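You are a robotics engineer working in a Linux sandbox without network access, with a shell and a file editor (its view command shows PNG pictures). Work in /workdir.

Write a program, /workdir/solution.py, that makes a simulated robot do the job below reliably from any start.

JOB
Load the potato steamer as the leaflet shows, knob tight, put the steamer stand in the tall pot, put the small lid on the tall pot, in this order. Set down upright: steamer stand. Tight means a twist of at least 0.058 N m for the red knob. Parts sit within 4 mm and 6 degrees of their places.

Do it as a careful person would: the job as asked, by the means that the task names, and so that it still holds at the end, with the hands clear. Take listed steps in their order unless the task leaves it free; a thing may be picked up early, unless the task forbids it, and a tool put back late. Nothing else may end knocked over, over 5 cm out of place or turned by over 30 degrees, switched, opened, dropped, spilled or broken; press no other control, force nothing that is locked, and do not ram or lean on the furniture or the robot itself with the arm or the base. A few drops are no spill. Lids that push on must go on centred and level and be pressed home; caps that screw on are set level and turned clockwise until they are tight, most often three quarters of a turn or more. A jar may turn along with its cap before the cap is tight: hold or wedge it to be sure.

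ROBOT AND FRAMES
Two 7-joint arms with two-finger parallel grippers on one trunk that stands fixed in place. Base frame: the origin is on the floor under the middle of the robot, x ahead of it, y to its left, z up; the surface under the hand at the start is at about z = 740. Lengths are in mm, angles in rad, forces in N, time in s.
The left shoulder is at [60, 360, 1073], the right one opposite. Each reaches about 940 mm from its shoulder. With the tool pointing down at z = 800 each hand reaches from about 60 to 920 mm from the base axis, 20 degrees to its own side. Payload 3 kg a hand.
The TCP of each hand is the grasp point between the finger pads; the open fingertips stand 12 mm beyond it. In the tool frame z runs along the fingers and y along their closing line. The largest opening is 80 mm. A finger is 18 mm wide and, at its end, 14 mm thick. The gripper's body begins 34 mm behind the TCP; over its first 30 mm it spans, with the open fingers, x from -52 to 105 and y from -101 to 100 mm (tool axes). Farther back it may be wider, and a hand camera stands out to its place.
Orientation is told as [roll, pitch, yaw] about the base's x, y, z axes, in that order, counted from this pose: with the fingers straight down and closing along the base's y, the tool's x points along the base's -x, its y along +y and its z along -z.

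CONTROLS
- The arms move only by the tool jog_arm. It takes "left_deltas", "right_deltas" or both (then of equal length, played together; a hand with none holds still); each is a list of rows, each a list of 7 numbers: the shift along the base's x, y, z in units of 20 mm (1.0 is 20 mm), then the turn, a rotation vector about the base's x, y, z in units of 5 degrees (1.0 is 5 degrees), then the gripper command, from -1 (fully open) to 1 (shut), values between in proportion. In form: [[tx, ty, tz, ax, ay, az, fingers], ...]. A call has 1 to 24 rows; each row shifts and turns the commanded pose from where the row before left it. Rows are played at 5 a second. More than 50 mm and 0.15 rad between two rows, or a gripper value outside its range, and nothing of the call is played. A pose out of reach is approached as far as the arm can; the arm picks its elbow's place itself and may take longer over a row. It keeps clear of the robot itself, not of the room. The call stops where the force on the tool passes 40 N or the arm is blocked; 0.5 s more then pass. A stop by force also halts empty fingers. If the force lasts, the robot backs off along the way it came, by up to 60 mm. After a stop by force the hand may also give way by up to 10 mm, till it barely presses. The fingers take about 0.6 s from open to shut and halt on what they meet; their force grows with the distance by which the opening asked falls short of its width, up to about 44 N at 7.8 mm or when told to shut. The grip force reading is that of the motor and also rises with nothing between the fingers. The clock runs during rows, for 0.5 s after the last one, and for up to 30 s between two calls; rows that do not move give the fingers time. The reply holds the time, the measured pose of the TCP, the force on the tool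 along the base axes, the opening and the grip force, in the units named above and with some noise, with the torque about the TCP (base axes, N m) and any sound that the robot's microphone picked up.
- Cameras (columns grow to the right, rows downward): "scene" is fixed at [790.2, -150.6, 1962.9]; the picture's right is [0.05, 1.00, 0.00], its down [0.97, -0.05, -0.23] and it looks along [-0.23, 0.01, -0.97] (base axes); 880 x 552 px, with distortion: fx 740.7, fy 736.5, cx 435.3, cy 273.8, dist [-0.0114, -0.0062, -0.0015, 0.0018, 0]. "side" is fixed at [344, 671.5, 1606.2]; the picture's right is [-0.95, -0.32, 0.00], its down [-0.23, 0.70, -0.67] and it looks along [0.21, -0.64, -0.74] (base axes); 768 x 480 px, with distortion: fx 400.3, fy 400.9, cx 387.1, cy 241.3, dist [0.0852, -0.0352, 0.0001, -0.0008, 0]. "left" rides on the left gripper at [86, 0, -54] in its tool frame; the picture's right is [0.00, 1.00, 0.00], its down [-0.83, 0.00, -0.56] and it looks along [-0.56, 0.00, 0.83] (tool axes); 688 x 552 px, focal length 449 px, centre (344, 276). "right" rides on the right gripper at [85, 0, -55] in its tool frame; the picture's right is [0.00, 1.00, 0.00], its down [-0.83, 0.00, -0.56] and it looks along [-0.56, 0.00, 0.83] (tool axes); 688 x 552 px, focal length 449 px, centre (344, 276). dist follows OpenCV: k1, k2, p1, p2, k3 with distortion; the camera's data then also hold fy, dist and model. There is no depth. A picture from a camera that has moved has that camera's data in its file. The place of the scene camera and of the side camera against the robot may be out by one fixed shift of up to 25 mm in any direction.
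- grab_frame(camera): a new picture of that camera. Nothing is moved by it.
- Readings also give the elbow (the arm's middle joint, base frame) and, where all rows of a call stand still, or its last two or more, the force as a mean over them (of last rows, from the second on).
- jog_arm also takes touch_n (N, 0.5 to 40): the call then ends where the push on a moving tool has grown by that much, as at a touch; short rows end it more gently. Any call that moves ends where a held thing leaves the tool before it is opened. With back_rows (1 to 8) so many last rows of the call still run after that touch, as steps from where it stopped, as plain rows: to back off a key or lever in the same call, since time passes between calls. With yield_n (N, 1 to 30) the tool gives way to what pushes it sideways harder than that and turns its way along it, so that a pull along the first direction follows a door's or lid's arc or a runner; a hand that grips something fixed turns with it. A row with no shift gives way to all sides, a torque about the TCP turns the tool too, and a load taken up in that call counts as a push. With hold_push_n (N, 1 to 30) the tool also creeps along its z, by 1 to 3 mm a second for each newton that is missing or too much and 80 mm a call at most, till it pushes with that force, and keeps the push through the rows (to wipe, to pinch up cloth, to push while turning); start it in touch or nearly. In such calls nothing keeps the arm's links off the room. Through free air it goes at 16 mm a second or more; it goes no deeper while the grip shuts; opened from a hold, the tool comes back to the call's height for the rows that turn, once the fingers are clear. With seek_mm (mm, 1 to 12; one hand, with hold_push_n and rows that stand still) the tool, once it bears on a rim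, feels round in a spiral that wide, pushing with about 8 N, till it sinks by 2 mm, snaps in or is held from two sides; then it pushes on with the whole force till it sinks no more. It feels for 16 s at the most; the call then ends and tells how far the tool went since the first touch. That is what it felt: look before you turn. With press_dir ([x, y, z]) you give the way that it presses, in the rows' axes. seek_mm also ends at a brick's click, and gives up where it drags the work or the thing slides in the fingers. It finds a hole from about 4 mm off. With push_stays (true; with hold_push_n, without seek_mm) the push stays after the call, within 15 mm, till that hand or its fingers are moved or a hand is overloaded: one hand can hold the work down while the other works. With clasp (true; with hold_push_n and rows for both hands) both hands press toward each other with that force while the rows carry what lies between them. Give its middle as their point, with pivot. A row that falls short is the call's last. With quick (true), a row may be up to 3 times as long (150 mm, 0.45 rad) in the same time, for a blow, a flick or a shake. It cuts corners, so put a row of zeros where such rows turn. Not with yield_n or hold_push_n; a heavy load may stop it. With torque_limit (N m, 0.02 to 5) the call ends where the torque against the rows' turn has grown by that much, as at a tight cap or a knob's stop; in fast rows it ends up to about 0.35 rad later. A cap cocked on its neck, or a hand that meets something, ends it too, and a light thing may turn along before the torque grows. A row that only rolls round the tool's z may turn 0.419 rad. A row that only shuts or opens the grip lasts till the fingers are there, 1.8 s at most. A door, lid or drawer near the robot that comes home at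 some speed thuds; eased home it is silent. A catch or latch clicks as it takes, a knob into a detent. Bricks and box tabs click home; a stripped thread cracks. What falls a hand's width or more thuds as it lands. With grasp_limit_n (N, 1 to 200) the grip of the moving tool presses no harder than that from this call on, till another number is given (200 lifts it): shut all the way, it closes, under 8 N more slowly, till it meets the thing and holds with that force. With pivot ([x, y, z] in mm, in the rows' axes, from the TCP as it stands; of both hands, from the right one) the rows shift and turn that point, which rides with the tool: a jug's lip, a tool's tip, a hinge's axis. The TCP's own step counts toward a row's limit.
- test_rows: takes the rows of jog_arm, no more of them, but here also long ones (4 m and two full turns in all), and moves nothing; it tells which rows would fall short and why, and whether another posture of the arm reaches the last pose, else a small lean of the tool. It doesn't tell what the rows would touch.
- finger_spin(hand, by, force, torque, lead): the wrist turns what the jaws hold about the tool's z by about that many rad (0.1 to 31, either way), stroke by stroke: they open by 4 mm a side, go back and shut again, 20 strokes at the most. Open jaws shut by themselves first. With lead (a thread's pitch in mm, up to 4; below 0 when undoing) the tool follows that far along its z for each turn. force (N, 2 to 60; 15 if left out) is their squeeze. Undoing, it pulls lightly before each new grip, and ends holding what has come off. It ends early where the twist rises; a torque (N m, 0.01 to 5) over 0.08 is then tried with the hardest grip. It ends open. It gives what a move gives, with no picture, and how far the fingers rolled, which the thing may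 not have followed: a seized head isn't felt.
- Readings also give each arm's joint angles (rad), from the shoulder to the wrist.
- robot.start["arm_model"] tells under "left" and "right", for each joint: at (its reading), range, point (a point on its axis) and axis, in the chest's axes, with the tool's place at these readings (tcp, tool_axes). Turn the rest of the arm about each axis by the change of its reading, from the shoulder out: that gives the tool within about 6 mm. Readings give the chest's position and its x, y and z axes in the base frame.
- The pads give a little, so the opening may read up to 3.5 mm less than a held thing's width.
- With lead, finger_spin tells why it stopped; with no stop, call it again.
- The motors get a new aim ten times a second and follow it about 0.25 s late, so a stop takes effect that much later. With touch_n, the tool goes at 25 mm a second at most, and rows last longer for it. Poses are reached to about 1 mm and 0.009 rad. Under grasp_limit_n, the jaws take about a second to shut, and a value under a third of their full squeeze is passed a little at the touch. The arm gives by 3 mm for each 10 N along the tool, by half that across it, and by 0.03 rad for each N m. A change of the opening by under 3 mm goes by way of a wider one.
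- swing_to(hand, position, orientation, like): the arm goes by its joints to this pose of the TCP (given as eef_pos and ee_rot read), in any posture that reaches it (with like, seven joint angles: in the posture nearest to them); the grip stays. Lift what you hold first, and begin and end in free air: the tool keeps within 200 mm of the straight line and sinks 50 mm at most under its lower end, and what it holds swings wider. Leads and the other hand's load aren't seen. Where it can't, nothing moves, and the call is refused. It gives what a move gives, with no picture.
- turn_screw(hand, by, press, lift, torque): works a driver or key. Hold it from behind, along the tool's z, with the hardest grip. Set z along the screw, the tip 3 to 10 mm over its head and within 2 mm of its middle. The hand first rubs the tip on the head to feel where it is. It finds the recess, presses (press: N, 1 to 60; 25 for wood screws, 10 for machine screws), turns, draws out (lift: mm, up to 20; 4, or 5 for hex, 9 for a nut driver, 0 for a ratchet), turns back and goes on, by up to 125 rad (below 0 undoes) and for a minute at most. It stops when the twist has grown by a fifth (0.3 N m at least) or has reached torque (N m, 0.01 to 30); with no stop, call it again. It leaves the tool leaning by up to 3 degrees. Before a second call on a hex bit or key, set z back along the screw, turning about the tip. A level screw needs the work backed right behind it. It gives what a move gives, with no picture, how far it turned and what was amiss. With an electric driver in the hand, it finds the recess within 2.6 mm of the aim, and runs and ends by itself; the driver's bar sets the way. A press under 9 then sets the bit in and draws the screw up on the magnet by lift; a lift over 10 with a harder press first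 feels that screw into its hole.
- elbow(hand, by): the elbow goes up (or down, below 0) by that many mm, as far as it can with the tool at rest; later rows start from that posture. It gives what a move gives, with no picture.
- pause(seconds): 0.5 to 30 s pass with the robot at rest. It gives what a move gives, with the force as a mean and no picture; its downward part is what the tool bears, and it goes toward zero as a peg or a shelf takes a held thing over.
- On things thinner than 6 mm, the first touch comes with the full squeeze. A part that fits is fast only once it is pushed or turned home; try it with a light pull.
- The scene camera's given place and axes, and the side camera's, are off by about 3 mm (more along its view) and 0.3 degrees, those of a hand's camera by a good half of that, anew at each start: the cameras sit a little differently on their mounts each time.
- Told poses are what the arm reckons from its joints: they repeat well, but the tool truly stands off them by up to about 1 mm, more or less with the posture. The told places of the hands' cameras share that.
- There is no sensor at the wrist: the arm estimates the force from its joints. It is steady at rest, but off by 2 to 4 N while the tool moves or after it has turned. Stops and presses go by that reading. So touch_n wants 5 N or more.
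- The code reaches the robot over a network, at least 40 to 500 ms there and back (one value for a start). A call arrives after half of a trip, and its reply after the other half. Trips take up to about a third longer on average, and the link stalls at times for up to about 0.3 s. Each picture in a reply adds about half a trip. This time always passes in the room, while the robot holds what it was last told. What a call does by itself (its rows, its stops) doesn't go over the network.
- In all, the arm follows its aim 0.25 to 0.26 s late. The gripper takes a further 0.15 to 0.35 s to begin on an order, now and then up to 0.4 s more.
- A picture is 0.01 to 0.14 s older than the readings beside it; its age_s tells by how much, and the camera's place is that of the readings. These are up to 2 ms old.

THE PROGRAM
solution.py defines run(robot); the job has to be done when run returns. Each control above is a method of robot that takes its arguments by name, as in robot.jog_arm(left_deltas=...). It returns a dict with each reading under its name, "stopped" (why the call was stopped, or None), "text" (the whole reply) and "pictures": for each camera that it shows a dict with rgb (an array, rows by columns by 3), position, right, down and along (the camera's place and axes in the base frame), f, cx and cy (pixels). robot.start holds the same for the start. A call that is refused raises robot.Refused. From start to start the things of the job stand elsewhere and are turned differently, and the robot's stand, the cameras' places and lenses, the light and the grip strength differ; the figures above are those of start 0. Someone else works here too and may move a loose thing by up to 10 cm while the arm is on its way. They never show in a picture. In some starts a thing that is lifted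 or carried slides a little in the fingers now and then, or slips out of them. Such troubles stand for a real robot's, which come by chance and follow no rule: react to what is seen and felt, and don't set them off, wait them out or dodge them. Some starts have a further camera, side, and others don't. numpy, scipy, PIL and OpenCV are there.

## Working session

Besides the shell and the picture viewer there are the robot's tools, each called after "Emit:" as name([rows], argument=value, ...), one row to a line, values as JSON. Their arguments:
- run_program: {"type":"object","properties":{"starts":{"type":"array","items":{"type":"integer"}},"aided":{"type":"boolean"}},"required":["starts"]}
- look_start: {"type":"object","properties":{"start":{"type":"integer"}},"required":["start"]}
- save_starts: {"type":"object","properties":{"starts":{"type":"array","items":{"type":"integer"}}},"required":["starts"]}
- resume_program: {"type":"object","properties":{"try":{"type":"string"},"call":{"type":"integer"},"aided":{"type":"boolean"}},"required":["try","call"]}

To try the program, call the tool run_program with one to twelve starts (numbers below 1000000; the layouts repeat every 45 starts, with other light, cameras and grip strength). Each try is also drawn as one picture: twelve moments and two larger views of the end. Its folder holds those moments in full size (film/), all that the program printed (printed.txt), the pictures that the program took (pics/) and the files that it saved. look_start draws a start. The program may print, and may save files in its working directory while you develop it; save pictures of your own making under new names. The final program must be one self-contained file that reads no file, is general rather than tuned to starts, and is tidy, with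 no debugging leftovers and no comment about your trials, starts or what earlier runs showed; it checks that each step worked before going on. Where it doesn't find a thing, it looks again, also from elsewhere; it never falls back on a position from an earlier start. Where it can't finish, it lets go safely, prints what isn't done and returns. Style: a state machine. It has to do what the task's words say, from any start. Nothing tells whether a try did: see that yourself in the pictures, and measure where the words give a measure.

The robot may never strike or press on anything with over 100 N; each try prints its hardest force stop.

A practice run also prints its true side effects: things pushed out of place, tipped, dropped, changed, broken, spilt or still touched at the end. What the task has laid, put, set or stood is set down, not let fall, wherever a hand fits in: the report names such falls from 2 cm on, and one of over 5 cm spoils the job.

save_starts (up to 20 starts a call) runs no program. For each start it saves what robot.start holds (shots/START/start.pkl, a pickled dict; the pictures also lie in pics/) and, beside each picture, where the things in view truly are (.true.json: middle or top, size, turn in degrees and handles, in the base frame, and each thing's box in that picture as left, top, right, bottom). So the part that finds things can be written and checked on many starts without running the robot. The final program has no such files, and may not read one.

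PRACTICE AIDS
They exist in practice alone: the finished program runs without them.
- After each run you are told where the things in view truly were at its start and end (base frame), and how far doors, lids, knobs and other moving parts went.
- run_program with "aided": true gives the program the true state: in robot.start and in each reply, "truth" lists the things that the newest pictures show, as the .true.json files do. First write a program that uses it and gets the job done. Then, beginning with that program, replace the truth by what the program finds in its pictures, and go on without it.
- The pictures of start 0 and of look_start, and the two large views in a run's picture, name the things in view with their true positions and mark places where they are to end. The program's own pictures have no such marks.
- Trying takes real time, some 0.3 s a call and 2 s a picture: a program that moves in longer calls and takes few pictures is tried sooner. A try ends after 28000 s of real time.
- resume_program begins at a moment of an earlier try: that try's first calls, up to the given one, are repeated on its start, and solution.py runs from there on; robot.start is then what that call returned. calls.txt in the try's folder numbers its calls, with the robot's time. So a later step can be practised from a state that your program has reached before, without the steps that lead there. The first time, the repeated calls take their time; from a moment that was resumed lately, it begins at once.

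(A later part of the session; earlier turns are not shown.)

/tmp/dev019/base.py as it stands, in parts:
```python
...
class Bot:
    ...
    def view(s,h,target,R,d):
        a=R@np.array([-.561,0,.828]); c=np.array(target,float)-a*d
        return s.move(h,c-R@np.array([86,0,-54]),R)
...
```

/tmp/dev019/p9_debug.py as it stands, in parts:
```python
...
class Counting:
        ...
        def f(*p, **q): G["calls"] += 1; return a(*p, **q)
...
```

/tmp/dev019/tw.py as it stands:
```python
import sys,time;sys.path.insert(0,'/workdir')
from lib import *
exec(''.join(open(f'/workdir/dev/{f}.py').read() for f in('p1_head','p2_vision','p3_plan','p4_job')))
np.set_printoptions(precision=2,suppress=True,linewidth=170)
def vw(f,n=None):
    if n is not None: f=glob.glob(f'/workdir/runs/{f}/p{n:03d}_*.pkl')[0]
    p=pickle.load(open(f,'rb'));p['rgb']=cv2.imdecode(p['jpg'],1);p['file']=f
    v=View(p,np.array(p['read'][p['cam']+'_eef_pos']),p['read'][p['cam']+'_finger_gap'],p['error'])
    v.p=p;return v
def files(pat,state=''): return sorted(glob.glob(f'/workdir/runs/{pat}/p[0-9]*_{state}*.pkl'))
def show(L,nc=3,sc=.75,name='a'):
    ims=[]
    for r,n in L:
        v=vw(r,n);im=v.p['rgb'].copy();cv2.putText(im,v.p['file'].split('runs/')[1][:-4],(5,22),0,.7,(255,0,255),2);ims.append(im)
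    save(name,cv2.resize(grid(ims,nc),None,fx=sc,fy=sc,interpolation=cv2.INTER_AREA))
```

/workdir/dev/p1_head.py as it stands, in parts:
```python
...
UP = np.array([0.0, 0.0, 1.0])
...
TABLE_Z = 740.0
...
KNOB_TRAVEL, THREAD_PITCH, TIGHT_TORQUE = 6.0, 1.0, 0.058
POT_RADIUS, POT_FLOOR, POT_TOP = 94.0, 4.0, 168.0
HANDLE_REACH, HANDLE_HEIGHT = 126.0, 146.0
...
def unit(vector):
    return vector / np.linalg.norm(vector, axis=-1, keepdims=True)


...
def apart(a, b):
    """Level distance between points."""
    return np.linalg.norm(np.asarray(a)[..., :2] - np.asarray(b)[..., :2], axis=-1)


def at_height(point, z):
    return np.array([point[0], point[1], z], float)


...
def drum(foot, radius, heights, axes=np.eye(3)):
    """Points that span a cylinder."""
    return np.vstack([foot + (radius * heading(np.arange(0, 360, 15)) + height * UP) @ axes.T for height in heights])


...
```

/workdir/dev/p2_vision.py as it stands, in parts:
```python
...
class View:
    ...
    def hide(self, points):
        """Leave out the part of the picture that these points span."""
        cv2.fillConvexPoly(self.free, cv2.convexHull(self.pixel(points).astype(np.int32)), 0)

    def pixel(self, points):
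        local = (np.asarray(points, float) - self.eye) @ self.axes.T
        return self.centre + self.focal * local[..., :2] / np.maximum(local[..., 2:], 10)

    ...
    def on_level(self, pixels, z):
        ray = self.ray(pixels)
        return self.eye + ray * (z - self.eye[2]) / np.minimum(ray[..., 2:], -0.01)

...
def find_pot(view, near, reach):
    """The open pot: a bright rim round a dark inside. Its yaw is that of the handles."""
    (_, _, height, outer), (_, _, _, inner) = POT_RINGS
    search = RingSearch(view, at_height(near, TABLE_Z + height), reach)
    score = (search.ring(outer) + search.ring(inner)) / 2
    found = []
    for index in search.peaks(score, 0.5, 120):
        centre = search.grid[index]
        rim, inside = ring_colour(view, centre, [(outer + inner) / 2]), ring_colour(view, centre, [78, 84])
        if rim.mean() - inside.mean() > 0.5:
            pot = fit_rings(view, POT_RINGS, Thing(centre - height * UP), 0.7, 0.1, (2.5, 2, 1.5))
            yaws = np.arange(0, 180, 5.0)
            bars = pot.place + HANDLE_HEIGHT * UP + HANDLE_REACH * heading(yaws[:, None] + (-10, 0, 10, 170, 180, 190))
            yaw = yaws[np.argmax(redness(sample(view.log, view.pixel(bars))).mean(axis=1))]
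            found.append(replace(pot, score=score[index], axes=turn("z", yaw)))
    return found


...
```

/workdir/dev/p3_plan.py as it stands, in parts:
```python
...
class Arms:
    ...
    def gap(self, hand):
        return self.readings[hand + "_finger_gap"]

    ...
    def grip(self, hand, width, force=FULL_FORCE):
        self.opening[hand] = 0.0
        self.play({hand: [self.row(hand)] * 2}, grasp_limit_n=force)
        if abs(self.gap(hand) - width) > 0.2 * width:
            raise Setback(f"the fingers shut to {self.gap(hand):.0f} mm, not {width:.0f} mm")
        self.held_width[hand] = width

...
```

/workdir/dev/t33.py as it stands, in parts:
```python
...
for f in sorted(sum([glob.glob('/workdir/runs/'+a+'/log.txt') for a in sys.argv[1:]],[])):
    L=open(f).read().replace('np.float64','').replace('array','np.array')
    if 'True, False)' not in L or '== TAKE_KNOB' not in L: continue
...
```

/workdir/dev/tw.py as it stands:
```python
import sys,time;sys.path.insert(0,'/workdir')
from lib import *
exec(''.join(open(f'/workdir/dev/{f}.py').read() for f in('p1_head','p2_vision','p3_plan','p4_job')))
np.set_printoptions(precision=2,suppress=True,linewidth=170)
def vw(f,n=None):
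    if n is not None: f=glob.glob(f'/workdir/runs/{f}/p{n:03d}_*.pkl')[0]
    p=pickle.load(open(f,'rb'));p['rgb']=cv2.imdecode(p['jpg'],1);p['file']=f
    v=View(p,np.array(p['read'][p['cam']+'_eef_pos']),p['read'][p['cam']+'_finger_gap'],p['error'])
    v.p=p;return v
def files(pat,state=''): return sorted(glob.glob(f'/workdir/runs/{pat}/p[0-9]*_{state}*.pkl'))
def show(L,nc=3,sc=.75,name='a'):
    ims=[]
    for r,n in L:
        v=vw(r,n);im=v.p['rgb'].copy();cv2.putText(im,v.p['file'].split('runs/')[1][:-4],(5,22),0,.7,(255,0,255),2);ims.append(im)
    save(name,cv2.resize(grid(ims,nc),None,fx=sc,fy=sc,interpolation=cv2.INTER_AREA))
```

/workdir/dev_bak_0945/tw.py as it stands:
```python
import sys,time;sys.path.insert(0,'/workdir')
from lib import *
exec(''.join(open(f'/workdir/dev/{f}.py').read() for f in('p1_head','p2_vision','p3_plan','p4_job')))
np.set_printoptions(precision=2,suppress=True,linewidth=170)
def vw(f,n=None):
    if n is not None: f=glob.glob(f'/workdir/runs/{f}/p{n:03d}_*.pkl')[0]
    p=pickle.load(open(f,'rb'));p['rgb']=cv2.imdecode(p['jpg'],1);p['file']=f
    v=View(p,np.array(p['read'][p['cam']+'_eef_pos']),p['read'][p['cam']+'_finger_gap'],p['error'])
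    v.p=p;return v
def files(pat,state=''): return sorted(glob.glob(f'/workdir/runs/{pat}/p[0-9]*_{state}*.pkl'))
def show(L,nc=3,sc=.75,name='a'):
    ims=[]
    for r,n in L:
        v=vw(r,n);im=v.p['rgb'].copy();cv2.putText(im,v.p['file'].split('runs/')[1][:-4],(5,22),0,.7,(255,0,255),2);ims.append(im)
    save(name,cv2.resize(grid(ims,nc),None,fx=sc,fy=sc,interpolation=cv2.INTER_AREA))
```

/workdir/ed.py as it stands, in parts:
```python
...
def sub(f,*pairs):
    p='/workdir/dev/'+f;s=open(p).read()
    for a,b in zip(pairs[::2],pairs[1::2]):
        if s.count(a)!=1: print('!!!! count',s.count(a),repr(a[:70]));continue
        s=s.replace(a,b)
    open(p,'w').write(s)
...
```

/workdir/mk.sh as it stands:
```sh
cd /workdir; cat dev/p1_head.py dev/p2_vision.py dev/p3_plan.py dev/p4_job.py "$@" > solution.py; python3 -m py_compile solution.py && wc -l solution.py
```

Emit:
run_program(starts=[85,131,176], aided=true)

```text
start 85: the program ran to its end; ended at 1037 s after 539 calls; force stops 0; side effects: none; picture: runs/044_start85/film.png
truly, at the start (base frame, mm): steamer stand middle [773.0, 55.0, 819.0], turned -5.0 degrees; steaming plate middle [547.0, 400.0, 765.0], turned -86.0 degrees; scrubbed potato middle [586.0, -192.0, 758.0], turned 176.0 degrees; scrubbed potato middle [454.0, -180.0, 754.0], turned -95.0 degrees; scrubbed potato middle [657.0, -10.0, 754.0], turned 107.0 degrees; steaming plate middle [557.0, 230.0, 765.0], turned -86.0 degrees; scrubbed potato middle [504.0, 104.0, 754.0], turned -172.0 degrees; scrubbed potato middle [526.0, 6.0, 754.0], turned 61.0 degrees; scrubbed potato middle [670.0, -160.0, 754.0], turned -145.0 degrees; steaming plate middle [708.0, 386.0, 765.0], turned -85.0 degrees;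 scrubbed potato middle [573.0, -85.0, 758.0], turned 37.0 degrees; scrubbed potato middle [731.0, -373.0, 754.0], turned -46.0 degrees; scrubbed potato middle [611.0, 90.0, 754.0], turned -56.0 degrees; red knob middle [744.0, 281.0, 757.0], turned -23.0 degrees; tall pot middle [531.0, -416.0, 824.0], turned -172.0 degrees; small lid middle [843.0, -180.0, 771.0], turned -44.0 degrees
truly, at the end (base frame, mm): steamer stand middle [532.0, -415.0, 823.0], turned 37.0 degrees; steaming plate middle [531.0, -416.0, 869.0], turned -111.0 degrees; scrubbed potato middle [570.0, -426.0, 822.0], turned 52.0 degrees; scrubbed potato middle [497.0, -443.0, 864.0], turned -54.0 degrees; scrubbed potato middle [523.0, -373.0, 781.0], turned 175.0 degrees; steaming plate middle [532.0, -415.0, 785.0], turned 11.0 degrees; scrubbed potato middle [498.0, -446.0, 823.0], turned -77.0 degrees; scrubbed potato middle [574.0, -431.0, 781.0], turned 32.0 degrees; scrubbed potato middle [570.0, -431.0, 864.0], turned 156.0 degrees; steaming plate middle [531.0, -415.0, 827.0], turned -106.0 degrees; scrubbed potato middle [522.0, -375.0, 823.0], turned 107.0 degrees; scrubbed potato middle [523.0, -373.0, 864.0], turned -124.0 degrees; scrubbed potato middle [499.0, -445.0, 781.0], turned -56.0 degrees; red knob middle [532.0, -415.0, 903.0], turned -8.0 degrees; tall pot middle [531.0, -416.0, 824.0], turned -172.0 degrees; small lid middle [530.0, -416.0, 932.0], turned 36.0 degrees
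The knob is tight, with a twist of about 0.14 N m.
The steamer is loaded and in the pot, and the lid is on.

start 131: the program ran to its end; ended at 1166 s after 615 calls; force stops 0; side effects: none; picture: runs/044_start131/film.png
truly, at the start (base frame, mm): steamer stand middle [805.0, 71.0, 819.0], turned -112.0 degrees; steaming plate middle [671.0, 425.0, 765.0], turned -88.0 degrees; scrubbed potato middle [650.0, 114.0, 754.0], turned -139.0 degrees; scrubbed potato middle [584.0, 67.0, 754.0], turned 167.0 degrees; scrubbed potato middle [642.0, 9.0, 754.0], turned 52.0 degrees; steaming plate middle [677.0, 256.0, 765.0], turned -88.0 degrees; scrubbed potato middle [572.0, -257.0, 754.0], turned 21.0 degrees; scrubbed potato middle [646.0, -95.0, 758.0], turned 84.0 degrees; scrubbed potato middle [604.0, -168.0, 758.0], turned 73.0 degrees; steaming plate middle [831.0, 431.0, 765.0], turned -88.0 degrees; scrubbed potato middle [698.0, -163.0, 758.0], turned -113.0 degrees; scrubbed potato middle [656.0, -238.0, 754.0], turned 40.0 degrees; scrubbed potato middle [576.0, 0.0, 754.0], turned 58.0 degrees; red knob middle [881.0, 253.0, 757.0], turned 124.0 degrees; tall pot middle [768.0, -410.0, 824.0], turned 70.0 degrees; small lid middle [870.0, -140.0, 771.0], turned -90.0 degrees
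truly, at the end (base frame, mm): steamer stand middle [768.0, -409.0, 823.0], turned -150.0 degrees; steaming plate middle [768.0, -409.0, 827.0], turned 173.0 degrees; scrubbed potato middle [737.0, -381.0, 780.0], turned 151.0 degrees; scrubbed potato middle [735.0, -382.0, 864.0], turned 41.0 degrees; scrubbed potato middle [810.0, -392.0, 780.0], turned 140.0 degrees; steaming plate middle [768.0, -409.0, 785.0], turned -68.0 degrees; scrubbed potato middle [807.0, -394.0, 864.0], turned -1.0 degrees; scrubbed potato middle [804.0, -392.0, 823.0], turned 89.0 degrees; scrubbed potato middle [760.0, -451.0, 864.0], turned -3.0 degrees; steaming plate middle [768.0, -409.0, 869.0], turned 171.0 degrees; scrubbed potato middle [762.0, -454.0, 780.0], turned 154.0 degrees; scrubbed potato middle [765.0, -452.0, 822.0], turned 178.0 degrees; scrubbed potato middle [735.0, -383.0, 822.0], turned -71.0 degrees; red knob middle [768.0, -409.0, 903.0], turned 14.0 degrees; tall pot middle [768.0, -410.0, 824.0], turned 70.0 degrees; small lid middle [767.0, -408.0, 932.0], turned -130.0 degrees
The knob is tight, with a twist of about 0.10 N m.
The steamer is loaded and in the pot, and the lid is on.

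start 176: the program ran to its end; ended at 1448 s after 776 calls; force stops 0; side effects: none; picture: runs/044_start176/film.png
truly, at the start (base frame, mm): steamer stand middle [805.0, 71.0, 819.0], turned -112.0 degrees; steaming plate middle [671.0, 426.0, 765.0], turned -88.0 degrees; scrubbed potato middle [650.0, 114.0, 754.0], turned -139.0 degrees; scrubbed potato middle [584.0, 67.0, 754.0], turned 167.0 degrees; scrubbed potato middle [642.0, 9.0, 754.0], turned 52.0 degrees; steaming plate middle [677.0, 256.0, 765.0], turned -88.0 degrees; scrubbed potato middle [572.0, -257.0, 754.0], turned 21.0 degrees; scrubbed potato middle [646.0, -95.0, 758.0], turned 84.0 degrees; scrubbed potato middle [604.0, -168.0, 758.0], turned 74.0 degrees; steaming plate middle [830.0, 432.0, 765.0], turned -88.0 degrees; scrubbed potato middle [698.0, -162.0, 758.0], turned -113.0 degrees; scrubbed potato middle [656.0, -238.0, 754.0], turned 40.0 degrees; scrubbed potato middle [576.0, 0.0, 754.0], turned 58.0 degrees; red knob middle [881.0, 254.0, 757.0], turned 124.0 degrees; tall pot middle [768.0, -410.0, 824.0], turned 70.0 degrees; small lid middle [870.0, -140.0, 771.0], turned -90.0 degrees
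truly, at the end (base frame, mm): steamer stand middle [856.0, -440.0, 823.0], turned -134.0 degrees; steaming plate middle [856.0, -440.0, 827.0], turned -179.0 degrees; scrubbed potato middle [818.0, -421.0, 781.0], turned 167.0 degrees; scrubbed potato middle [861.0, -483.0, 864.0], turned -95.0 degrees; scrubbed potato middle [892.0, -417.0, 781.0], turned 89.0 degrees; steaming plate middle [856.0, -439.0, 785.0], turned -56.0 degrees; scrubbed potato middle [817.0, -422.0, 823.0], turned 123.0 degrees; scrubbed potato middle [858.0, -480.0, 823.0], turned -18.0 degrees; scrubbed potato middle [815.0, -420.0, 864.0], turned 66.0 degrees; steaming plate middle [856.0, -440.0, 869.0], turned -175.0 degrees; scrubbed potato middle [862.0, -484.0, 781.0], turned -167.0 degrees; scrubbed potato middle [891.0, -416.0, 864.0], turned 17.0 degrees; scrubbed potato middle [894.0, -416.0, 822.0], turned 161.0 degrees; red knob middle [856.0, -440.0, 903.0], turned 37.0 degrees; tall pot middle [859.0, -440.0, 824.0], turned 70.0 degrees; small lid middle [861.0, -439.0, 932.0], turned -110.0 degrees
Could not put the plate on the rod: the thing slipped out of the fingers.
Could not bring the stand within reach: the fingers shut to 5 mm, not 6 mm.
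Could not bring the stand within reach: the fingers shut to 5 mm, not 6 mm.
Could not bring the stand within reach: the fingers shut to 5 mm, not 6 mm.
The knob is tight, with a twist of about 0.23 N m.
The steamer is loaded and in the pot, and the lid is on.
```

```bash
cd /workdir && for s in 85 131 176; do echo $s; awk '/ == /{on=/DRAW_STAND/; h=$0} on&&/ grip | plan |!!|feel/{if(h)print h; h=""; print}' runs/044_start$s/log.txt | sed 's/np.float64//g; s/array//g; s/  */ /g' | cut -c1-170; done; grep "find_pot \|find_lid\|== .*\(POT\|LID\|E_STAND\)" runs/044_start176/log.txt | sed 's/np.float64//g; s/array//g; s/  */ /g' | cut -c1-150; grep -A5 "== INSPECT_POT" runs/044_start176/log.txt | sed 's/np.float64//g; s/array//g; s/  */ /g' | cut -c1-150|grep -v truth
```

```text
85
 188.7 == DRAW_STAND (1, 7, False, False)
 202.3 feel l 5 [772.5 55.6 886.8 0.3 -8.3 -0. ] F [-0.7, 0.3, 0.6] 0.1 gap 26.0 0.0 [29 49 -8 74 3 50 23] 
 205.2 grip l 2 [772.8 55.9 887. 0.1 -8.3 0. ] F [-1.7, -1.8, 1.6] 0.11 gap 6.0 6.2 [29 49 -8 74 3 50 23] 
 205.2 plan Plan(cost=(0.018750884092918113), hand='left', take=([772.5, 55.1, 887.3, 0. , -8. , 0. ]), leave=([727.9, 63.3, 887.3, 0. , -8. , 0. ]), opening=26.0)
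 208.7 grip l 2 [772.8 56.5 886.8 0.1 -8.3 0. ] F [-1.0, -1.2, 0.7] 0.08 gap 5.6 20.6 [29 49 -8 74 3 50 23] 
 217.3 feel l 6 [727.3 63.1 887.1 -0.1 -7.8 -0. ] F [-1.6, -0.6, 3.5] -0.11 gap 5.6 20.8 [31 41 -8 89 3 44 23] 
131
 663.0 == DRAW_STAND (3, 0, False, False)
 674.9 feel l 5 [806.1 71.6 901.3 0. -16.1 9.7] F [-0.7, -0.3, 0.1] 0.12 gap 26.2 0.0 [ 32 51 -15 72 3 45 32] 
 679.4 grip l 2 [805.7 71.9 901.4 0. -16.1 9.7] F [-0.1, 0.7, 0.3] 0.08 gap 5.5 6.6 [ 32 51 -15 72 3 45 32] 
 679.4 plan Plan(cost=(0.46042054060176646), hand='left', take=([805.3, 71.4, 901.7, 0. , -16. , 10. ]), leave=([724.8, 57.6, 901.7, 0. , -16. , 10. ]), opening=26.0)
 682.3 grip l 2 [805.6 71.9 901.4 0. -16.1 9.7] F [0.2, 0.4, 0.5] 0.07 gap 4.8 41.0 [ 32 51 -15 72 3 45 32] 
 694.4 feel l 6 [725.7 58.1 901.5 -0.1 -16.1 9.7] F [1.5, -1.0, -1.0] 0.03 gap 4.8 40.5 [ 39 38 -16 95 0 35 37] 
 914.2 == DRAW_STAND (3, 0, True, False)
 926.7 feel l 5 [737.9 55.5 904.5 -0.1 -0.1 0. ] F [-0.5, 0.9, 0.4] 0.07 gap 45.9 0.1 [23 45 2 75 -1 59 25] 
 931.4 grip l 2 [738. 55.8 904.6 -0.1 -0.1 0. ] F [-0.1, 0.6, 0.6] 0.05 gap 29.4 4.8 [23 45 2 76 -1 59 25] 
 931.4 plan Plan(cost=(-0.21624506423679443), hand='left', take=([738.3, 55.5, 905.2, 0. , 0. , 0. ]), leave=([696.5, 40.7, 905.2, 0. , 0. , 0. ]), opening=46.0)
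 934.9 grip l 2 [738. 55.8 904.6 0.2 -0.1 0. ] F [-0.1, 0.3, 1.1] -0.02 gap 28.8 40.9 [23 45 1 75 -2 59 25] 
 943.5 feel l 6 [696.1 40.9 904.9 0. 0.2 -0. ] F [-2.0, -0.1, -2.0] 0.1 gap 28.8 41.1 [25 39 2 86 -2 55 28] 
176
 707.2 == DRAW_STAND (3, 0, False, False)
 720.8 feel l 5 [804.3 72.6 900.5 0.1 -16.2 10. ] F [-0.6, 0.5, -0.1] 0.06 gap 25.9 0.0 [ 31 50 -12 72 0 45 34] 
 725.0 grip l 2 [804.1 72.6 900.5 0.1 -16.1 10. ] F [-1.1, 0.0, -0.1] 0.03 gap 5.4 6.4 [ 31 50 -12 72 0 44 34] 
 725.0 plan Plan(cost=(0.4388354213233488), hand='left', take=([803.9, 72.4, 901.5, 0. , -16. , 10. ]), leave=([722.6, 58.9, 901.5, 0. , -16. , 10. ]), opening=26.0)
 729.7 grip l 2 [804.7 72.6 901.1 0.1 -16.2 10. ] F [-1.2, 1.6, -1.8] 0.04 gap 4.7 44.9 [ 31 50 -12 72 0 44 34] 
 729.7 !! the fingers shut to 5 mm, not 6 mm
 773.5 == DRAW_STAND (3, 0, False, False)
 784.6 feel l 5 [803.4 71.3 901.9 0.2 -22. 29.9] F [-1.0, 2.2, 0.6] -0.02 gap 25.9 0.1 [ 27 50 -4 71 -20 47 67] 
 787.8 grip l 2 [803.8 71.8 902.3 0.1 -21.7 29.8] F [-1.5, 1.3, 0.3] -0.15 gap 5.4 7.1 [ 26 50 -4 71 -20 48 66] 
 787.8 plan Plan(cost=(0.45310418804941827), hand='left', take=([803.4, 72. , 902. , 0. , -22. , 30. ]), leave=([722.2, 57.8, 902. , 0. , -22. , 30. ]), opening=26.0)
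 790.5 grip l 2 [803.8 71.8 902.3 0.1 -21.7 29.8] F [-1.2, 1.5, 0.4] -0.15 gap 4.7 45.1 [ 26 50 -4 71 -20 48 66] 
 790.5 !! the fingers shut to 5 mm, not 6 mm
 836.6 == DRAW_STAND (3, 0, False, False)
 851.0 feel l 5 [801.8 74.2 901.8 0.1 -16. -59.7] F [0.8, 0.3, -0.7] 0.11 gap 26.6 0.1 [ 13 50 10 72 4 46 -44] 
 855.0 grip l 2 [802.6 74.7 901.8 0.1 -16. -59.6] F [1.7, 0.8, -1.0] 0.06 gap 5.4 5.5 [ 13 50 10 72 4 46 -44] 
 855.0 plan Plan(cost=(0.4571158632403795), hand='left', take=([802.6, 74.8, 901.5, 0. , -16. , -60. ]), leave=([722.6, 59.1, 901.5, 0. , -16. , -60. ]), opening=26.0)
 858.2 grip l 2 [802.8 74.4 902.3 0.1 -16. -59.6] F [2.5, 0.1, -1.2] 0.02 gap 4.7 44.7 [ 13 50 10 71 4 47 -44] 
 858.2 !! the fingers shut to 5 mm, not 6 mm
 924.4 == DRAW_STAND (3, 0, False, False)
 939.9 feel l 5 [ 803.4 73.4 901.7 0. 15.9 -160. ] F [0.8, 0.7, -2.0] 0.13 gap 26.6 0.0 [ 17 51 9 69 -23 50 -125] 
 943.7 grip l 2 [ 803.6 73.4 901.9 0.1 15.9 -160. ] F [1.0, -1.4, -1.1] 0.03 gap 5.4 5.8 [ 17 51 9 69 -23 50 -125] 
 943.7 plan Plan(cost=(0.42229993916225783), hand='left', take=([ 802.8, 73.5, 901.5, 0. , 16. , -160. ]), leave=([ 721.5, 58.9, 901.5, 0. , 16. , -160. ]), opening=26.0)
 946.4 grip l 2 [ 803.7 73.5 901.7 0.1 15.9 -160.1] F [1.3, -0.3, -1.8] 0.01 gap 5.0 44.9 [ 17 51 9 69 -23 50 -125] 
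 958.5 feel l 5 [ 721.7 59.2 901.6 -0.1 16.2 -159.7] F [-0.5, -0.1, -2.5] 0.14 gap 5.0 45.0 [ 20 37 7 93 -25 41 -117] 
1222.0 == DRAW_STAND (3, 0, True, False)
1237.5 feel l 5 [720.6 57.7 904.6 0.3 0. 0. ] F [0.2, -1.2, -0.9] 0.2 gap 45.7 0.1 [19 42 7 81 -6 57 28] 
1241.2 grip l 2 [720.7 57.9 904.4 0.3 0. 0. ] F [0.6, -0.2, -1.2] 0.21 gap 29.5 4.9 [19 42 7 81 -6 57 28] 
1241.2 plan Plan(cost=(-0.38792259392948364), hand='left', take=([720.2, 58.3, 905. , 0. , 0. , 0. ]), leave=([682.2, 34.4, 905. , 0. , 0. , 0. ]), opening=46.0)
1244.1 grip l 2 [720.7 57.9 904.4 0.3 0. 0. ] F [0.4, -0.9, -1.4] 0.2 gap 29.2 45.5 [19 42 7 81 -6 57 28] 
1252.6 feel l 6 [682.9 34.4 904.6 0. 0.1 0. ] F [1.4, -0.7, -2.6] 0.02 gap 29.2 45.0 [21 38 8 89 -6 54 31] 
 136.9 == TAKE_POTATO (1, 9, False, False)
 152.7 == SEAT_POTATO (1, 9, False, False)
 166.4 == CENTRE_POTATO (1, 8, False, False)
 182.6 == TAKE_POTATO (1, 8, False, False)
 199.6 == SEAT_POTATO (1, 8, False, False)
 216.9 == TAKE_POTATO (1, 7, False, False)
 247.0 == SEAT_POTATO (1, 7, False, False)
 302.6 == TAKE_POTATO (2, 6, False, False)
 330.0 == SEAT_POTATO (2, 6, False, False)
 346.9 == CENTRE_POTATO (2, 5, False, False)
 372.6 == TAKE_POTATO (2, 5, False, False)
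 391.2 == SEAT_POTATO (2, 5, False, False)
 409.5 == CENTRE_POTATO (2, 4, False, False)
 425.3 == CENTRE_POTATO (2, 4, False, False)
 441.5 == TAKE_POTATO (2, 4, False, False)
 464.0 == SEAT_POTATO (2, 4, False, False)
 589.0 == TAKE_POTATO (3, 3, False, False)
 605.5 == SEAT_POTATO (3, 3, False, False)
 619.0 == TAKE_POTATO (3, 2, False, False)
 645.4 == SEAT_POTATO (3, 2, False, False)
 661.8 == TAKE_POTATO (3, 1, False, False)
 674.2 == SEAT_POTATO (3, 1, False, False)
 692.6 == CENTRE_POTATO (3, 0, False, False)
 901.1 == CENTRE_POTATO (3, 0, False, False)
 964.3 == CENTRE_POTATO (3, 0, False, False)
1179.1 == CENTRE_POTATO (3, 0, True, False)
1203.0 == CENTRE_POTATO (3, 0, True, False)
1259.6 == TAKE_STAND (3, 0, True, False)
1269.9 find_pot [ 854. -439. 739.9] [(([ 853.2, -440.7, 739.9]), 0.86, (155.0), (0.0), 'err', ([-3.8, 0.3]))]
1329.0 find_pot [ 853.2 -440.7 739.9] [(([ 859.5, -440.4, 740. ]), 0.92, (120.0), (0.0), 'err', ([2.5, 0.6]))]
1342.7 == INSPECT_POT (3, 0, True, False)
1345.5 find_pot [ 853.2 -440.7 739.9] [(([ 853.7, -440.4, 739.9]), 0.85, (155.0), (0.0), 'err', ([-3.3, 0.6]))]
1345.5 == TAKE_LID (3, 0, True, True)
1350.0 find_lid [ 868.5 -137.1 739.3] [(([ 870.4, -138.7, 740.4]), 0.45, (-0.0), (0.7), 'err', ([0.4, 1.3]))]
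1358.5 == SET_LID (3, 0, True, True)
1365.8 find_pot [ 853.7 -440.4 739.9] [(([ 853.8, -435.4, 739.9]), 0.74, (150.0), (0.0), 'err', ([-3.2, 5.6]))]
1372.8 == INSPECT_LID (3, 0, True, True)
1376.1 find_lid [ 853.8 -435.4 902. ] [(([ 857.2, -437.4, 901.6]), 0.73, (-0.0), (0.6), 'err', ([ 3.2, -0.4]))]
1376.1 == TAKE_LID (3, 0, True, True)
1379.7 find_lid [ 857.2 -437.4 901.6] [(([ 855.4, -433.3, 901.1]), 0.46, (-0.3), (1.1), 'err', ([1.4, 3.7]))]
1385.2 == SET_LID (3, 0, True, True)
1388.6 find_pot [ 853.8 -435.4 739.9] [(([ 854.3, -434.5, 739.9]), 0.71, (140.0), (0.0), 'err', ([-3.7, 6.5]))]
1395.8 == INSPECT_LID (3, 0, True, True)
1399.2 find_lid [ 854.3 -434.5 902. ] [(([ 858.3, -437.3, 901.3]), 0.73, (-0.1), (0.7), 'err', ([ 3.3, -0.3]))]
1399.2 == TAKE_LID (3, 0, True, True)
1402.7 find_lid [ 858.3 -437.3 901.3] [(([ 856.6, -432.9, 900.9]), 0.45, (-0.2), (1.0), 'err', ([1.6, 4.1]))]
1408.6 == SET_LID (3, 0, True, True)
1411.9 find_pot [ 854.3 -434.5 739.9] [(([ 855.7, -433.7, 739.9]), 0.73, (140.0), (0.0), 'err', ([-3.3, 6.3]))]
1419.1 == INSPECT_LID (3, 0, True, True)
1422.3 find_lid [ 855.7 -433.7 902. ] [(([ 856.5, -434.4, 906. ]), 0.72, (0.5), (1.5), 'err', ([0.5, 1.6]))]
1422.3 == TAKE_LID (3, 0, True, True)
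1425.9 find_lid [ 856.5 -434.4 906. ] [(([ 852.7, -430. , 906.7]), 0.44, (-0.2), (2.0), 'err', ([-3.3, 6. ]))]
1431.5 == SET_LID (3, 0, True, True)
1434.7 find_pot [ 855.7 -433.7 739.9] [(([ 855.9, -434. , 739.9]), 0.71, (135.0), (0.0), 'err', ([-3.1, 6. ]))]
1441.8 == INSPECT_LID (3, 0, True, True)
1445.0 find_lid [ 855.9 -434. 902. ] [(([ 861.6, -438.6, 901.4]), 0.83, (0.1), (1.0), 'err', ([0.6, 0.4]))]
1342.7 == INSPECT_POT (3, 0, True, False)
1344.5 move r 6 [ 771.5 -441.5 1075. 0.2 -10.3 -0. ] F [-1.5, 0.5, 1.4] 0.23 gap 46.1 0.0 [-4 24 -3 87 3 58 -8] 
1345.5 look 132 right
1345.5 find_pot [ 853.2 -440.7 739.9] [(([ 853.7, -440.4, 739.9]), 0.85, (155.0), (0.0), 'err', ([-3.3, 0.6]))]
1345.5 find_plates [ 853.7 -440.4 848. ] [(([ 852.3, -440. , 848. ]), 0.77, (35.5), (0.2), 'err', ([-0.7, 1. ]))]
```

```bash
cd /workdir && cat > dev/t52.py <<'E'
exec(open('/workdir/dev/tw.py').read())
from multiprocessing import Pool
def one(f):
    v=vw(f); T=[t for t in v.p['truth'] if 'tall' in t['name']]
    if not T or v.p['cam']=='left': return
    c=at_height(T[0]['centre'],740)
    if apart(v.eye,c)>330: return
    if 'SET_LID' in f: v.hide(drum(v.tcp, 22, (-8, 28), v.tool))
    P=find_pot(v,c,20)
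    if not P: return
    d=c+168*UP-v.eye; u=unit(d[:2]); e=(P[0].place-c)[:2]
    return f.split('/')[-1][5:-4],f.split('/')[-2],np.degrees(np.arctan2(np.hypot(*d[:2]),-d[2])),np.degrees(v.p['read']['right_ee_rot'][1]),e@u,e[0],e[1],c[0]
fs=[f for st in('INSPECT_POT','SET_LID') for f in files('0[2-4]*',st)]
R=[r for r in Pool(8).map(one,fs) if r]
for st in('INSPECT_POT','SET_LID'):
    for tilt in sorted({round(r[3]/2)*2 for r in R if r[0]==st}):
        A=np.array([r[2:] for r in R if r[0]==st and round(r[3]/2)*2==tilt])
        print(st,tilt,len(A),'obl',A[:,0].mean().round(),'along',A[:,2].mean().round(1),'ex',A[:,3].mean().round(1),'ey',A[:,4].mean().round(1),'rms',np.sqrt((A[:,3:5]**2).sum(1).mean()).round(1),'max',np.hypot(A[:,3],A[:,4]).max().round(1),'x',A[:,5].mean().round())
E
python3 dev/t52.py
```

```text
INSPECT_POT -10 1 obl 41.0 along -3.5 ex -3.5 ey 0.6 rms 3.5 max 3.5 x 857.0
INSPECT_POT 10 8 obl 21.0 along -2.1 ex -2.1 ey -0.4 rms 2.3 max 3.2 x 742.0
INSPECT_POT 20 18 obl 11.0 along -1.3 ex -1.3 ey -0.0 rms 1.7 max 2.7 x 666.0
INSPECT_POT 30 29 obl 0.0 along -0.9 ex -0.8 ey 0.0 rms 1.4 max 2.5 x 548.0
SET_LID -32 8 obl 53.0 along -6.7 ex -3.1 ey 6.1 rms 6.8 max 7.2 x 813.0
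SET_LID -20 2 obl 30.0 along -3.4 ex -1.9 ey -0.3 rms 3.5 max 4.2 x 768.0
SET_LID -10 8 obl 27.0 along -1.7 ex -0.7 ey -1.6 rms 2.0 max 3.5 x 643.0
SET_LID 0 19 obl 22.0 along -1.7 ex -1.6 ey -0.1 rms 1.9 max 3.4 x 650.0
SET_LID 10 17 obl 18.0 along -0.6 ex -0.6 ey -0.0 rms 1.0 max 1.9 x 535.0
SET_LID 20 1 obl 15.0 along -2.3 ex -2.3 ey 0.5 rms 2.3 max 2.3 x 641.0
```

```bash
cd /workdir && for h in 166 164.5; do echo H $h; sed "s/^from multi/POT_RINGS=[(0,0,$h,94.),(0,0,$h,91.)]\nfrom multi/" dev/t52.py > /tmp/t.py; python3 /tmp/t.py; done
```

```text
H 166
INSPECT_POT -10 1 obl 41.0 along -1.6 ex -1.6 ey 0.7 rms 1.8 max 1.8 x 857.0
INSPECT_POT 10 8 obl 21.0 along -1.6 ex -1.5 ey -0.4 rms 1.8 max 2.9 x 742.0
INSPECT_POT 20 18 obl 11.0 along -1.1 ex -1.1 ey -0.1 rms 1.6 max 2.6 x 666.0
INSPECT_POT 30 29 obl 0.0 along -1.0 ex -0.9 ey 0.1 rms 1.4 max 2.6 x 548.0
SET_LID -32 8 obl 53.0 along -3.0 ex -0.9 ey 3.2 rms 3.4 max 4.8 x 813.0
SET_LID -20 2 obl 30.0 along -1.4 ex -0.5 ey -0.6 rms 2.2 max 2.8 x 768.0
SET_LID -10 8 obl 27.0 along -0.5 ex -0.3 ey -0.5 rms 1.6 max 2.7 x 643.0
SET_LID 0 16 obl 22.0 along -1.2 ex -1.2 ey -0.1 rms 1.7 max 3.0 x 644.0
SET_LID 10 17 obl 18.0 along -0.5 ex -0.6 ey 0.1 rms 1.0 max 1.9 x 535.0
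SET_LID 20 1 obl 15.0 along -2.3 ex -2.3 ey 0.5 rms 2.4 max 2.4 x 641.0
H 164.5
INSPECT_POT -10 1 obl 41.0 along 0.5 ex 0.5 ey 0.7 rms 0.9 max 0.9 x 857.0
INSPECT_POT 10 8 obl 21.0 along -1.2 ex -1.2 ey -0.4 rms 1.6 max 2.6 x 742.0
INSPECT_POT 20 18 obl 11.0 along -0.5 ex -0.5 ey -0.3 rms 1.8 max 2.9 x 666.0
INSPECT_POT 30 29 obl 0.0 along -0.7 ex -0.7 ey -0.0 rms 1.2 max 2.5 x 548.0
SET_LID -32 4 obl 53.0 along -0.8 ex 0.3 ey 1.3 rms 1.4 max 1.7 x 836.0
SET_LID -20 3 obl 30.0 along -0.3 ex 0.3 ey 0.3 rms 1.6 max 1.9 x 768.0
SET_LID -10 4 obl 28.0 along 0.5 ex -1.6 ey 0.4 rms 2.3 max 2.9 x 608.0
SET_LID 0 1 obl 23.0 along -1.8 ex -1.7 ey -0.6 rms 1.8 max 1.8 x 647.0
SET_LID 10 6 obl 19.0 along -0.6 ex -0.6 ey -0.0 rms 1.6 max 2.5 x 534.0
SET_LID 20 1 obl 15.0 along -2.2 ex -2.2 ey -1.1 rms 2.4 max 2.4 x 641.0
```

```bash
cd /workdir && python3 - <<'E'
from ed import *
sub('p1_head.py',"POT_RADIUS, POT_FLOOR, POT_TOP = 94.0, 4.0, 168.0","POT_RADIUS, POT_FLOOR, POT_TOP, POT_BEAD = 94.0, 4.0, 168.0, 3.0")
sub('p2_vision.py',
'''    """The open pot: a bright rim round a dark inside. Its yaw is that of the handles."""''',
'''    """The open pot: a bright rim, whose edges lie a bead under its top, round a dark inside. Yaw: the handles'."""''',
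'''0.7, 0.1, (2.5, 2, 1.5))
''','''0.7, 0.1, (2.5, 2, 1.5))
            middle = view.on_level(view.pixel(pot.place + height * UP), TABLE_Z + height - POT_BEAD)
            pot.place = at_height(middle, TABLE_Z)
''')
sub('p3_plan.py',"if abs(self.gap(hand) - width) > 0.2 * width:","if abs(self.gap(hand) - width) > max(0.2 * width, 2.5):")
E
python3 dev/t52.py; sh mk.sh; awk 'length>120' solution.py; grep -n "truth\|pickle\|open(" solution.py; python3 -m pyflakes solution.py 2>&1 | head; ls runs | sed 's/.*_start//' | sort -n | uniq | tail -3
```

```text
INSPECT_POT -10 1 obl 41.0 along -1.0 ex -1.0 ey 0.6 rms 1.2 max 1.2 x 857.0
INSPECT_POT 10 8 obl 21.0 along -1.1 ex -1.1 ey -0.4 rms 1.4 max 2.1 x 742.0
INSPECT_POT 20 18 obl 11.0 along -0.8 ex -0.8 ey -0.0 rms 1.4 max 2.3 x 666.0
INSPECT_POT 30 29 obl 0.0 along -0.9 ex -0.8 ey 0.0 rms 1.4 max 2.5 x 548.0
SET_LID -32 8 obl 53.0 along -3.0 ex -1.0 ey 3.1 rms 3.2 max 3.7 x 813.0
SET_LID -20 2 obl 30.0 along -1.7 ex -0.9 ey -0.5 rms 2.0 max 2.6 x 768.0
SET_LID -10 8 obl 27.0 along -0.1 ex -0.4 ey -0.1 rms 1.2 max 2.2 x 643.0
SET_LID 0 19 obl 22.0 along -0.4 ex -0.4 ey -0.0 rms 1.1 max 2.2 x 650.0
SET_LID 10 17 obl 18.0 along 0.5 ex 0.5 ey 0.1 rms 1.0 max 1.8 x 535.0
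SET_LID 20 1 obl 15.0 along -1.4 ex -1.4 ey 0.5 rms 1.5 max 1.5 x 641.0
1835 solution.py
python3.13: No module named pyflakes
2943
2992
3043
```

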